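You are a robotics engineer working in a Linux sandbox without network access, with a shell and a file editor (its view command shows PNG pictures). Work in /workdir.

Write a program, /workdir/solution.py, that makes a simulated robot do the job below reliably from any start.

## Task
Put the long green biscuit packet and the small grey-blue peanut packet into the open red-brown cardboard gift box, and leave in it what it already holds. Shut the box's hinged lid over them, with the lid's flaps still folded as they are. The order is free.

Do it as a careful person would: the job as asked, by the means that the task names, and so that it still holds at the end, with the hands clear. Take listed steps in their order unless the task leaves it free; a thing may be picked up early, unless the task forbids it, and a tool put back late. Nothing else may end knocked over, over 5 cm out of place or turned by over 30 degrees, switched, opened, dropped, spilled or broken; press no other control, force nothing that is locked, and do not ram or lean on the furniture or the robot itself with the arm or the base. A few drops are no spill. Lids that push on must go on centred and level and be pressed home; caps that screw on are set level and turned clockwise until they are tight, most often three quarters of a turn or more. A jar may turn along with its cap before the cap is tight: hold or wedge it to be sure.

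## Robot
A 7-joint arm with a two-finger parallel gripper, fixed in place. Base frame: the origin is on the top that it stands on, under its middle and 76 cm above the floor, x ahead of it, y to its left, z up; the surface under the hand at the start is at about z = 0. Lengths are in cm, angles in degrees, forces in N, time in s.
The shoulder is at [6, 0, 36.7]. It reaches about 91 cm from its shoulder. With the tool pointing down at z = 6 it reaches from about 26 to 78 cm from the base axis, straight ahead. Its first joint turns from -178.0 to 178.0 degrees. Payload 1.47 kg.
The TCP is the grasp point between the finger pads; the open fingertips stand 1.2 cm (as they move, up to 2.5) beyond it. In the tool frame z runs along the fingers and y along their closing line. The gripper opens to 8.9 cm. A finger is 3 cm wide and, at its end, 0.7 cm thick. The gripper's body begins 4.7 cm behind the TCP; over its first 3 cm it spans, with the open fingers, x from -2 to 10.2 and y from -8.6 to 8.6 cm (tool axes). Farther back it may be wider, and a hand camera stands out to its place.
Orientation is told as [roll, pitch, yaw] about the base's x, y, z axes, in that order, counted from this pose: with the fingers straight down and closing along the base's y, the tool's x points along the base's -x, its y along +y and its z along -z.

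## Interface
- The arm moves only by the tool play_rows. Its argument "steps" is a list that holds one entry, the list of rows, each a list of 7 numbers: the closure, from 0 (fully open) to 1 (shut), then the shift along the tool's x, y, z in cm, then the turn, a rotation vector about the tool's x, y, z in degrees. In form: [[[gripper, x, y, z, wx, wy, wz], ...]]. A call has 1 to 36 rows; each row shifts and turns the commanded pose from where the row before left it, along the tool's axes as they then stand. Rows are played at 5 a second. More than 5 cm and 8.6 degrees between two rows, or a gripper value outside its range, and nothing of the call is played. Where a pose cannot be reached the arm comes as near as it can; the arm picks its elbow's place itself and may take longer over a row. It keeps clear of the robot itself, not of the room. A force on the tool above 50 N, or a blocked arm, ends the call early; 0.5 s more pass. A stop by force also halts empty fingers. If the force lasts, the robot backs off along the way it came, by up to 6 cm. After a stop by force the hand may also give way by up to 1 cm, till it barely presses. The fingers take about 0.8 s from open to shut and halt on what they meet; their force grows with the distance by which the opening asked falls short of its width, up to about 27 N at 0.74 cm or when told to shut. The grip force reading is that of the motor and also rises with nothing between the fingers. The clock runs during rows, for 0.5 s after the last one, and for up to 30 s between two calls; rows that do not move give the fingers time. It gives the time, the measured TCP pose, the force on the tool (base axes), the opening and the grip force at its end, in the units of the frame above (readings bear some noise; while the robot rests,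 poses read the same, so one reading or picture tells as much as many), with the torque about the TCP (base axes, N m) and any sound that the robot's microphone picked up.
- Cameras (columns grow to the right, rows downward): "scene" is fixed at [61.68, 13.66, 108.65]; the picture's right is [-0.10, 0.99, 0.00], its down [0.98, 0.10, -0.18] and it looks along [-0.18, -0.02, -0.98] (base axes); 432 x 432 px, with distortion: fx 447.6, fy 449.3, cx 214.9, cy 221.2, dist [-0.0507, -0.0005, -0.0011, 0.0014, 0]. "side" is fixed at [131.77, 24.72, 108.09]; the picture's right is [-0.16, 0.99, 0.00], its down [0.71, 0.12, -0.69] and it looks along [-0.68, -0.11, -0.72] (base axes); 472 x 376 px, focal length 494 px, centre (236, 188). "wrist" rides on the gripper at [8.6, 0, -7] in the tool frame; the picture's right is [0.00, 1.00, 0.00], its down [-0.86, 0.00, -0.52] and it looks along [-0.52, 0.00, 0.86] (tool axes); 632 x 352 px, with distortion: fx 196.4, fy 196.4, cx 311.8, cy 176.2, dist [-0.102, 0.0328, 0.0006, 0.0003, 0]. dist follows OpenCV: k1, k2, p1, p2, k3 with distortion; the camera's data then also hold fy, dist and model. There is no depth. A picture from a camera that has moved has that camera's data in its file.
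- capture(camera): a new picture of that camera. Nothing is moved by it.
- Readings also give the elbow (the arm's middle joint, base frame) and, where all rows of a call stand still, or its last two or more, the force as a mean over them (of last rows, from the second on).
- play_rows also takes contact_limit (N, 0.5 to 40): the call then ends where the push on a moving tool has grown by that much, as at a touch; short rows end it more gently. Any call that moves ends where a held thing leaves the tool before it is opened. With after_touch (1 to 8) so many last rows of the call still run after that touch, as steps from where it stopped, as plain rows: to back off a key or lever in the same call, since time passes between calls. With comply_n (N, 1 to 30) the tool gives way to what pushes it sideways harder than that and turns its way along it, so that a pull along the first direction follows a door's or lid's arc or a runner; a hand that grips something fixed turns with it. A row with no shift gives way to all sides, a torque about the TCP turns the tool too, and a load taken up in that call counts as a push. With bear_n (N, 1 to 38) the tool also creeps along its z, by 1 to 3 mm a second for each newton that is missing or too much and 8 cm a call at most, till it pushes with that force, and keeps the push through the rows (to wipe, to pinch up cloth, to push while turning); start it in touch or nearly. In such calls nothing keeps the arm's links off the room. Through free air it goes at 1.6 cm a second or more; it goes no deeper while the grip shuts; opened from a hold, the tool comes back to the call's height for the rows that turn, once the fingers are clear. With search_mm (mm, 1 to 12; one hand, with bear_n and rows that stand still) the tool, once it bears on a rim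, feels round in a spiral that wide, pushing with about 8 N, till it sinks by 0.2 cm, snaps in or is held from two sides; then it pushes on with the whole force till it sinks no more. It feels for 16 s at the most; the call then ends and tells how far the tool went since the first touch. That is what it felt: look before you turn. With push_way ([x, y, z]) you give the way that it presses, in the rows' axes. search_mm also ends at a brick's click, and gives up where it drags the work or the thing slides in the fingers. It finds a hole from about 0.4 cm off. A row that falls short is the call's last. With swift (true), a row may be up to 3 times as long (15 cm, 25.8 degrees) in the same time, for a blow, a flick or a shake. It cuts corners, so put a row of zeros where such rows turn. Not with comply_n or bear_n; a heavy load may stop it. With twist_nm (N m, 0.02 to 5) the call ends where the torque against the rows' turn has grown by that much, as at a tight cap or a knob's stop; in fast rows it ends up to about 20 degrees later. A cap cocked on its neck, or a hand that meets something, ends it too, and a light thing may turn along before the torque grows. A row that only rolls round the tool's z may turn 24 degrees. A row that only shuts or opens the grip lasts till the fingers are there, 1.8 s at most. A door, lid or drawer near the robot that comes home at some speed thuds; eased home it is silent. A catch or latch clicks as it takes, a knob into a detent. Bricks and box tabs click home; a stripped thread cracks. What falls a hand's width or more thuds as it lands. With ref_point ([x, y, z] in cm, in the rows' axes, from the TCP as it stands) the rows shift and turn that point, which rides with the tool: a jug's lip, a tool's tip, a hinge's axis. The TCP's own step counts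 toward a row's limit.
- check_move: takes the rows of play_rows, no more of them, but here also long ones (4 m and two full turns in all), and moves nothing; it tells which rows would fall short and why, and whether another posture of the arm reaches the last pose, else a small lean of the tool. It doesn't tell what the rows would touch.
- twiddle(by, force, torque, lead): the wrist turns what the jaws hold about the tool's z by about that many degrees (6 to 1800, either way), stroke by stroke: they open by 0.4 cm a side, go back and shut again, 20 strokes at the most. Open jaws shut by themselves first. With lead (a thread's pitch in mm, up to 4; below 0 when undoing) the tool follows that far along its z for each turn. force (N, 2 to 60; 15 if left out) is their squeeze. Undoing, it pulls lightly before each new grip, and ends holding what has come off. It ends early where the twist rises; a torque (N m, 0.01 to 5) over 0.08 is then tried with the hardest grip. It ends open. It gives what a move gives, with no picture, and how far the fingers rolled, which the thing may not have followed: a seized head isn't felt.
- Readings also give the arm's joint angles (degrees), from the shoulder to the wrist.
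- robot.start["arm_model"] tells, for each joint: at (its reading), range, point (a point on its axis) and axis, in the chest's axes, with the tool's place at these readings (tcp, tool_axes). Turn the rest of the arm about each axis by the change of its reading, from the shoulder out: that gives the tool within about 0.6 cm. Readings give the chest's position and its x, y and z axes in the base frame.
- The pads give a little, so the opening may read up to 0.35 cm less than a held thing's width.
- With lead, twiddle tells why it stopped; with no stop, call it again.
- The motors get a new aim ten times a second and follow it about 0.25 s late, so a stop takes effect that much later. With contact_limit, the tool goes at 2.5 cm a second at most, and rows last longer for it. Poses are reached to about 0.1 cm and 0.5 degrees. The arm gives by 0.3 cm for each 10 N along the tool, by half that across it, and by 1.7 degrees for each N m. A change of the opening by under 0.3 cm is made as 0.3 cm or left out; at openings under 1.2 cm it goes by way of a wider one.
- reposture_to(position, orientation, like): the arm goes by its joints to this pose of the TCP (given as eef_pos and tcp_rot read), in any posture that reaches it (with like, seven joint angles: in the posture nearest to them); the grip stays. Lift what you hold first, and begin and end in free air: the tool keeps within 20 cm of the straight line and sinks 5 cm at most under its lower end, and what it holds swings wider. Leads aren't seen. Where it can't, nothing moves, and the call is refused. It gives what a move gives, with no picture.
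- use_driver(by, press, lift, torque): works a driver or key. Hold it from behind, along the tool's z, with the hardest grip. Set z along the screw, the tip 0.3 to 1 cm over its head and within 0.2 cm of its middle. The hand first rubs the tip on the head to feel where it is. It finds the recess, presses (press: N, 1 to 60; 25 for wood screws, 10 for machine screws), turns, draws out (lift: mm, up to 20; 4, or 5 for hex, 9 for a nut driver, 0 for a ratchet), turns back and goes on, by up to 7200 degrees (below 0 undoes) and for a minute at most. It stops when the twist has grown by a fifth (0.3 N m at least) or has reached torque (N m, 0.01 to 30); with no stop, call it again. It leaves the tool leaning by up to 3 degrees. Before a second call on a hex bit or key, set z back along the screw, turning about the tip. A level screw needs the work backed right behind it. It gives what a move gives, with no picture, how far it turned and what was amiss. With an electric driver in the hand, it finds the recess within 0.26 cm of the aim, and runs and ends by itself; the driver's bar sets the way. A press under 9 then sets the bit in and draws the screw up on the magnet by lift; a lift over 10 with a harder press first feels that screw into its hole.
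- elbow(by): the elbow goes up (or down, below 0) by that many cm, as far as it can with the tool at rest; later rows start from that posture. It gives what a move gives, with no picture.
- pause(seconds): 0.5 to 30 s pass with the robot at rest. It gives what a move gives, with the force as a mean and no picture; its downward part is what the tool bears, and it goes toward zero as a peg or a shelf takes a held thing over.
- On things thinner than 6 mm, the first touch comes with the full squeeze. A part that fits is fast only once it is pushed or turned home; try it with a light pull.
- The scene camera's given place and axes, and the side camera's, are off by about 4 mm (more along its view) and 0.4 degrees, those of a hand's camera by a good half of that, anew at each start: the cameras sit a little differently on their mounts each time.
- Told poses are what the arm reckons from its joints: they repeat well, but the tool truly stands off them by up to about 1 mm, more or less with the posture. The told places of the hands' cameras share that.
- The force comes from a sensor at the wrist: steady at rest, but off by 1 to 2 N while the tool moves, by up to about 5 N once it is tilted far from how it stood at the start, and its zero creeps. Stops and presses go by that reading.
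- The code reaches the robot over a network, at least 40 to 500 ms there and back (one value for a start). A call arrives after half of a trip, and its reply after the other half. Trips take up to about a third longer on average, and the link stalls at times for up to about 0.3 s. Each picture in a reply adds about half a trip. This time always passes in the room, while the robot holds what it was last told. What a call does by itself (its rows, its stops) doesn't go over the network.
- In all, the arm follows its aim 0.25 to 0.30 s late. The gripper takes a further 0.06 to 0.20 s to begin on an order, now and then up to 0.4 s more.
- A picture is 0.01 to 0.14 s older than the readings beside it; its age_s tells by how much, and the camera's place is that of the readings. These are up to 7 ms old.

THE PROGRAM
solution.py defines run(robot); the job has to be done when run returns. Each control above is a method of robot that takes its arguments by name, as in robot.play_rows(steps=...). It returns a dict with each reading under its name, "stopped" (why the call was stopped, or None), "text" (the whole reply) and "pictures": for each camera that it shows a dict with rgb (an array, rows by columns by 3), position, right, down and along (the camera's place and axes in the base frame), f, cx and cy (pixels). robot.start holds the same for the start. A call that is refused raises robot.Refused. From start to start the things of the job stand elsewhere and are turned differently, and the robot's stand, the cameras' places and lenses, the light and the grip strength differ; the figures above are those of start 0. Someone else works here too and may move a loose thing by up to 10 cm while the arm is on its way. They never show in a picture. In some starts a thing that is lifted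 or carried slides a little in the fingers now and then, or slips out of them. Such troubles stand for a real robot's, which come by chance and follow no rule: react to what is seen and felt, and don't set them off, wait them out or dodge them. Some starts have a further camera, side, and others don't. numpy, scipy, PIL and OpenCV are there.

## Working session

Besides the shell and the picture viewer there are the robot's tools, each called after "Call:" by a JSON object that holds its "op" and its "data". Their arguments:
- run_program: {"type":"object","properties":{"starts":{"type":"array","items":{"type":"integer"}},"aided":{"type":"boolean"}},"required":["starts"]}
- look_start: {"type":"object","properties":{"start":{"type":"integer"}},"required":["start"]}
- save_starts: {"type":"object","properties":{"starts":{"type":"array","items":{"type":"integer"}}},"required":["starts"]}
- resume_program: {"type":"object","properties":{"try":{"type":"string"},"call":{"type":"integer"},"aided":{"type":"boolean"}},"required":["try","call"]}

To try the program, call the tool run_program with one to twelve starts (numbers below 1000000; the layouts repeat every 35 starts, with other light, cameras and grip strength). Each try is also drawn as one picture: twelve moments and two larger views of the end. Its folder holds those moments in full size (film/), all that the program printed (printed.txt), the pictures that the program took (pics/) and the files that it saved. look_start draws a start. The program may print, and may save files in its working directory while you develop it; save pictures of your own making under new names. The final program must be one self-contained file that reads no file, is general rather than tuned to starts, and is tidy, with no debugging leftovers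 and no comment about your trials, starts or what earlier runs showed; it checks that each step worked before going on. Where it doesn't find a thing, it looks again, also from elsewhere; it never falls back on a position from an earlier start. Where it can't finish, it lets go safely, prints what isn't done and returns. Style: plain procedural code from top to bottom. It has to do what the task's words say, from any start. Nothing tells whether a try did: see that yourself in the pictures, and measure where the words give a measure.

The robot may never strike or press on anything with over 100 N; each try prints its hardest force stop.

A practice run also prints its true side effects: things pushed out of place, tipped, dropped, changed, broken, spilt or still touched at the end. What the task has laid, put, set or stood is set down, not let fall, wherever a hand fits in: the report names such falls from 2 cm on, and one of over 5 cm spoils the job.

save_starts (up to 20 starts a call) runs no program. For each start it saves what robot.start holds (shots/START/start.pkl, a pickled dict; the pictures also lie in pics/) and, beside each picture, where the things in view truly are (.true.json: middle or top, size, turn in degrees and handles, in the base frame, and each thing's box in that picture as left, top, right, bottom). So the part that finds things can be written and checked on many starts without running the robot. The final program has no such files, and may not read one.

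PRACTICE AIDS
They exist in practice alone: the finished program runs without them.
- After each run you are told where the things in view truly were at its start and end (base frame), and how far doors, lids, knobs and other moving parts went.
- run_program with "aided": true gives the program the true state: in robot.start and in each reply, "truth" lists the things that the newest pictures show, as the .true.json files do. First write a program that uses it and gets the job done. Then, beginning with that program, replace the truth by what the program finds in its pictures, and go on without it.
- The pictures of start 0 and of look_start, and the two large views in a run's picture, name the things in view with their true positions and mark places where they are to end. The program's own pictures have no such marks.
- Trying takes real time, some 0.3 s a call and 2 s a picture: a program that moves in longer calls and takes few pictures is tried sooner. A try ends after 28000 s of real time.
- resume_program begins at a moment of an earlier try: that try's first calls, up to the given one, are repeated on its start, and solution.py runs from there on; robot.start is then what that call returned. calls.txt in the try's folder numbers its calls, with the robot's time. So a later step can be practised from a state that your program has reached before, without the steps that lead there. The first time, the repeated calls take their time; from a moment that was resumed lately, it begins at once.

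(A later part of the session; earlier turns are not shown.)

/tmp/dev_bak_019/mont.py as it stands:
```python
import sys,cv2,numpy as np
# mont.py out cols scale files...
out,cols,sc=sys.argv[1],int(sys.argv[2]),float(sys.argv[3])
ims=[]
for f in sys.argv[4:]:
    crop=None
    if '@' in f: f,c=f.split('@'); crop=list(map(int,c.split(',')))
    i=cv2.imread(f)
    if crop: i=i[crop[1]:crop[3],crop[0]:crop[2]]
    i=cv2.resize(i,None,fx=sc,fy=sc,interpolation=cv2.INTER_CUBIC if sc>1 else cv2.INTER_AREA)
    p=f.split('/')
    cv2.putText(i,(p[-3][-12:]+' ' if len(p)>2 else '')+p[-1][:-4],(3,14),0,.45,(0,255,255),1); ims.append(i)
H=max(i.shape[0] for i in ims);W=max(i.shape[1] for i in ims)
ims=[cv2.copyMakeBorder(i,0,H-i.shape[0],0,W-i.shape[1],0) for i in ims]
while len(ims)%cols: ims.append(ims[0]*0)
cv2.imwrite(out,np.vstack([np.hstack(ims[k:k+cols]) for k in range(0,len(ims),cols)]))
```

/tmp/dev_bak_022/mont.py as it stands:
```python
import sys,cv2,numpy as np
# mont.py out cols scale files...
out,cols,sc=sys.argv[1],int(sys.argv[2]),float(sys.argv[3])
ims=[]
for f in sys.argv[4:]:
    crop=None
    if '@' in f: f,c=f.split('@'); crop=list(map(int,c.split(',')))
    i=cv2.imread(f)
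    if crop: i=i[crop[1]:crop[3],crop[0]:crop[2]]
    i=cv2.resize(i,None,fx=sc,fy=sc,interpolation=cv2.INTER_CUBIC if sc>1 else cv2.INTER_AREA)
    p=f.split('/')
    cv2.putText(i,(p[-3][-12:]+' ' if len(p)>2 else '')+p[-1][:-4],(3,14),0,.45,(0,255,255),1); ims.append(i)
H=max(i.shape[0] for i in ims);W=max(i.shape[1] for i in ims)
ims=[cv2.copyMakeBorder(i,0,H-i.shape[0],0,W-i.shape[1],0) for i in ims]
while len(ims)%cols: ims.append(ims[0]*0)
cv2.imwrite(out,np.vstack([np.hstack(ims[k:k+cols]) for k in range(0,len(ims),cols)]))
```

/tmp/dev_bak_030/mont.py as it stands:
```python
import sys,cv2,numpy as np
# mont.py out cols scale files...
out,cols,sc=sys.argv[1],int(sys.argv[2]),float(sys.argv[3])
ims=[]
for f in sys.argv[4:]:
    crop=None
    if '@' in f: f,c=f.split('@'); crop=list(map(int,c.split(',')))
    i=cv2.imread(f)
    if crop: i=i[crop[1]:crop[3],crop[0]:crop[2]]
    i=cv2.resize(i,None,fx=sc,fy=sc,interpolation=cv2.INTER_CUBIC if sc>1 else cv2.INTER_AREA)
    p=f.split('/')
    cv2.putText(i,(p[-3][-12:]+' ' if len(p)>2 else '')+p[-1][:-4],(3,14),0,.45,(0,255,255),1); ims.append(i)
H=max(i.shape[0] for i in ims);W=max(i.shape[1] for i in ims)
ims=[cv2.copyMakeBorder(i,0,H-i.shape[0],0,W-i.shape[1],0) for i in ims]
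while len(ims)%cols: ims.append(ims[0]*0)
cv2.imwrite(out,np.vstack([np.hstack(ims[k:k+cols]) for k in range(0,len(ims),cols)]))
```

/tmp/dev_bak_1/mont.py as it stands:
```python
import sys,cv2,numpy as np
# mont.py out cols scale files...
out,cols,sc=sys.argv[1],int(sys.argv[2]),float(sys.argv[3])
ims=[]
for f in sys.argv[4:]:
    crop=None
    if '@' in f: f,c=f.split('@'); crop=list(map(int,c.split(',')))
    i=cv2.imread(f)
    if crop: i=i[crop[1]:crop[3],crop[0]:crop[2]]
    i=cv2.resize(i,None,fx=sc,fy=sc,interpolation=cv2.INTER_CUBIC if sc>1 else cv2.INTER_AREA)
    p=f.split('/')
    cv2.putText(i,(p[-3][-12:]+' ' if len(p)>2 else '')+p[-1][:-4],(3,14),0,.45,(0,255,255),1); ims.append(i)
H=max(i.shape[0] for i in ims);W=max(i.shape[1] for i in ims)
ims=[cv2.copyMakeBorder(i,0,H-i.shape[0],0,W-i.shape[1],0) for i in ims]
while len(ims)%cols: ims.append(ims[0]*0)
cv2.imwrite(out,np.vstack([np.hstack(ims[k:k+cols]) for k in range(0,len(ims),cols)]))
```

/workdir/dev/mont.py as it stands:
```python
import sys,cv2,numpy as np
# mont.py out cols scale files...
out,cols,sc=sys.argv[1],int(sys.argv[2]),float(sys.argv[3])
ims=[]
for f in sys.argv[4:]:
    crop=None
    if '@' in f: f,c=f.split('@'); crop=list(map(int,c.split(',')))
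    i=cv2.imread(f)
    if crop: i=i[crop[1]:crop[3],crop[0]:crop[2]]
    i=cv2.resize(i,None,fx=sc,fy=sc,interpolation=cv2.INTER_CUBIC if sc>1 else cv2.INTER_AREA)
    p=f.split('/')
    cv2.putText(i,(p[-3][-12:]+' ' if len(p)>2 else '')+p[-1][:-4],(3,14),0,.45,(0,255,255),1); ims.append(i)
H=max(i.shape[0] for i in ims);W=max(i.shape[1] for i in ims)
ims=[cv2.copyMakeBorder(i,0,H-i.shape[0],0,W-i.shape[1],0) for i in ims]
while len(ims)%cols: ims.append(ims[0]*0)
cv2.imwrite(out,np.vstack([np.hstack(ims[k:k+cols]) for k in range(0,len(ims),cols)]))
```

View /workdir/runs/034_start320/film.png

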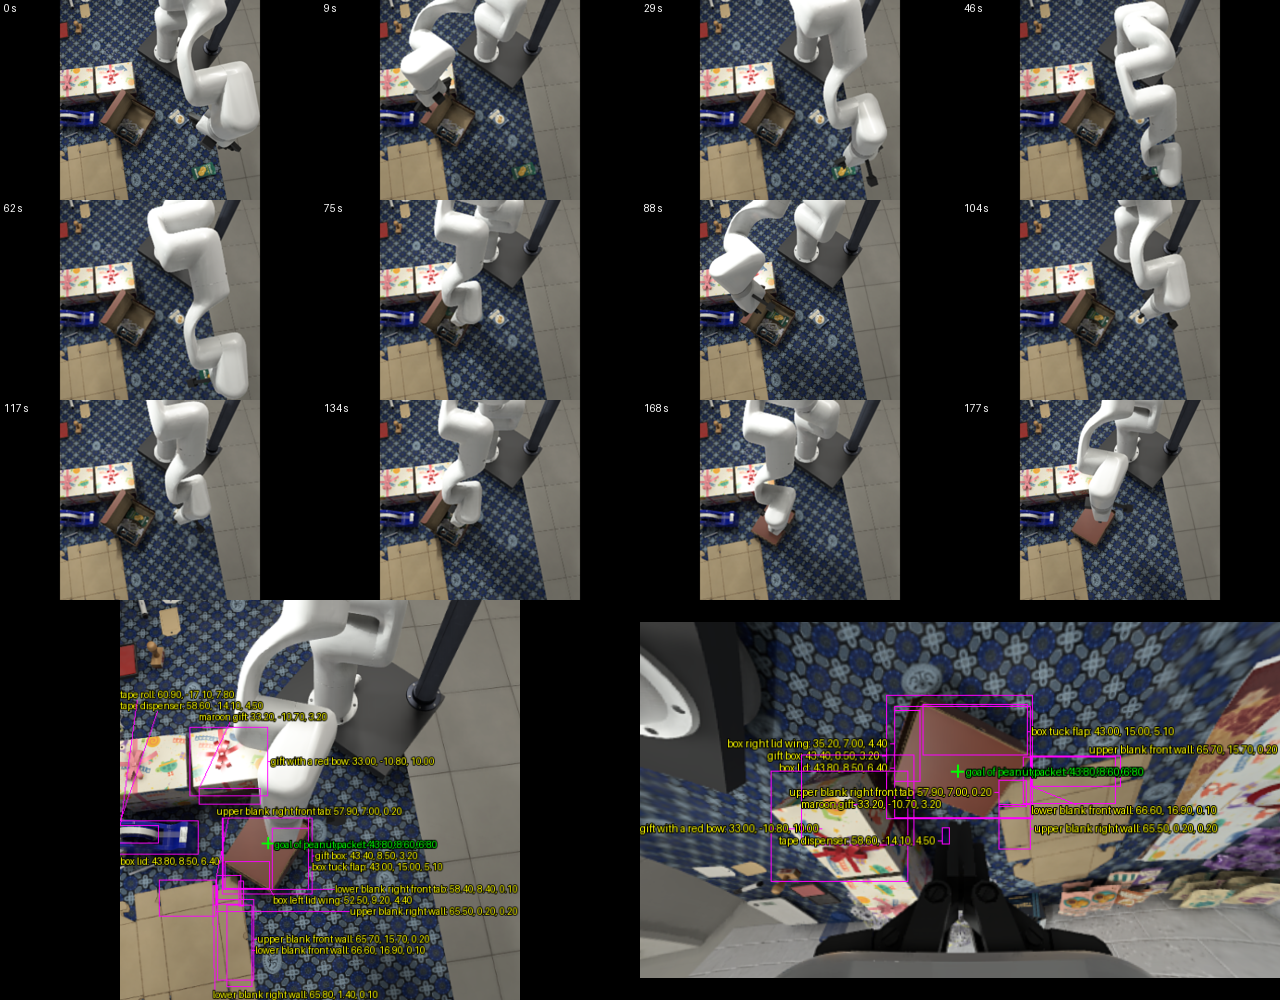

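```bash
cd /workdir; python3 dev/mont.py /tmp/m.png 2 1.0 runs/034_start320/pics/051_wrist.png runs/034_start320/pics/087_wrist.png runs/034_start327/pics/050_wrist.png runs/034_start327/pics/086_wrist.png
```

```text
(no output)
```

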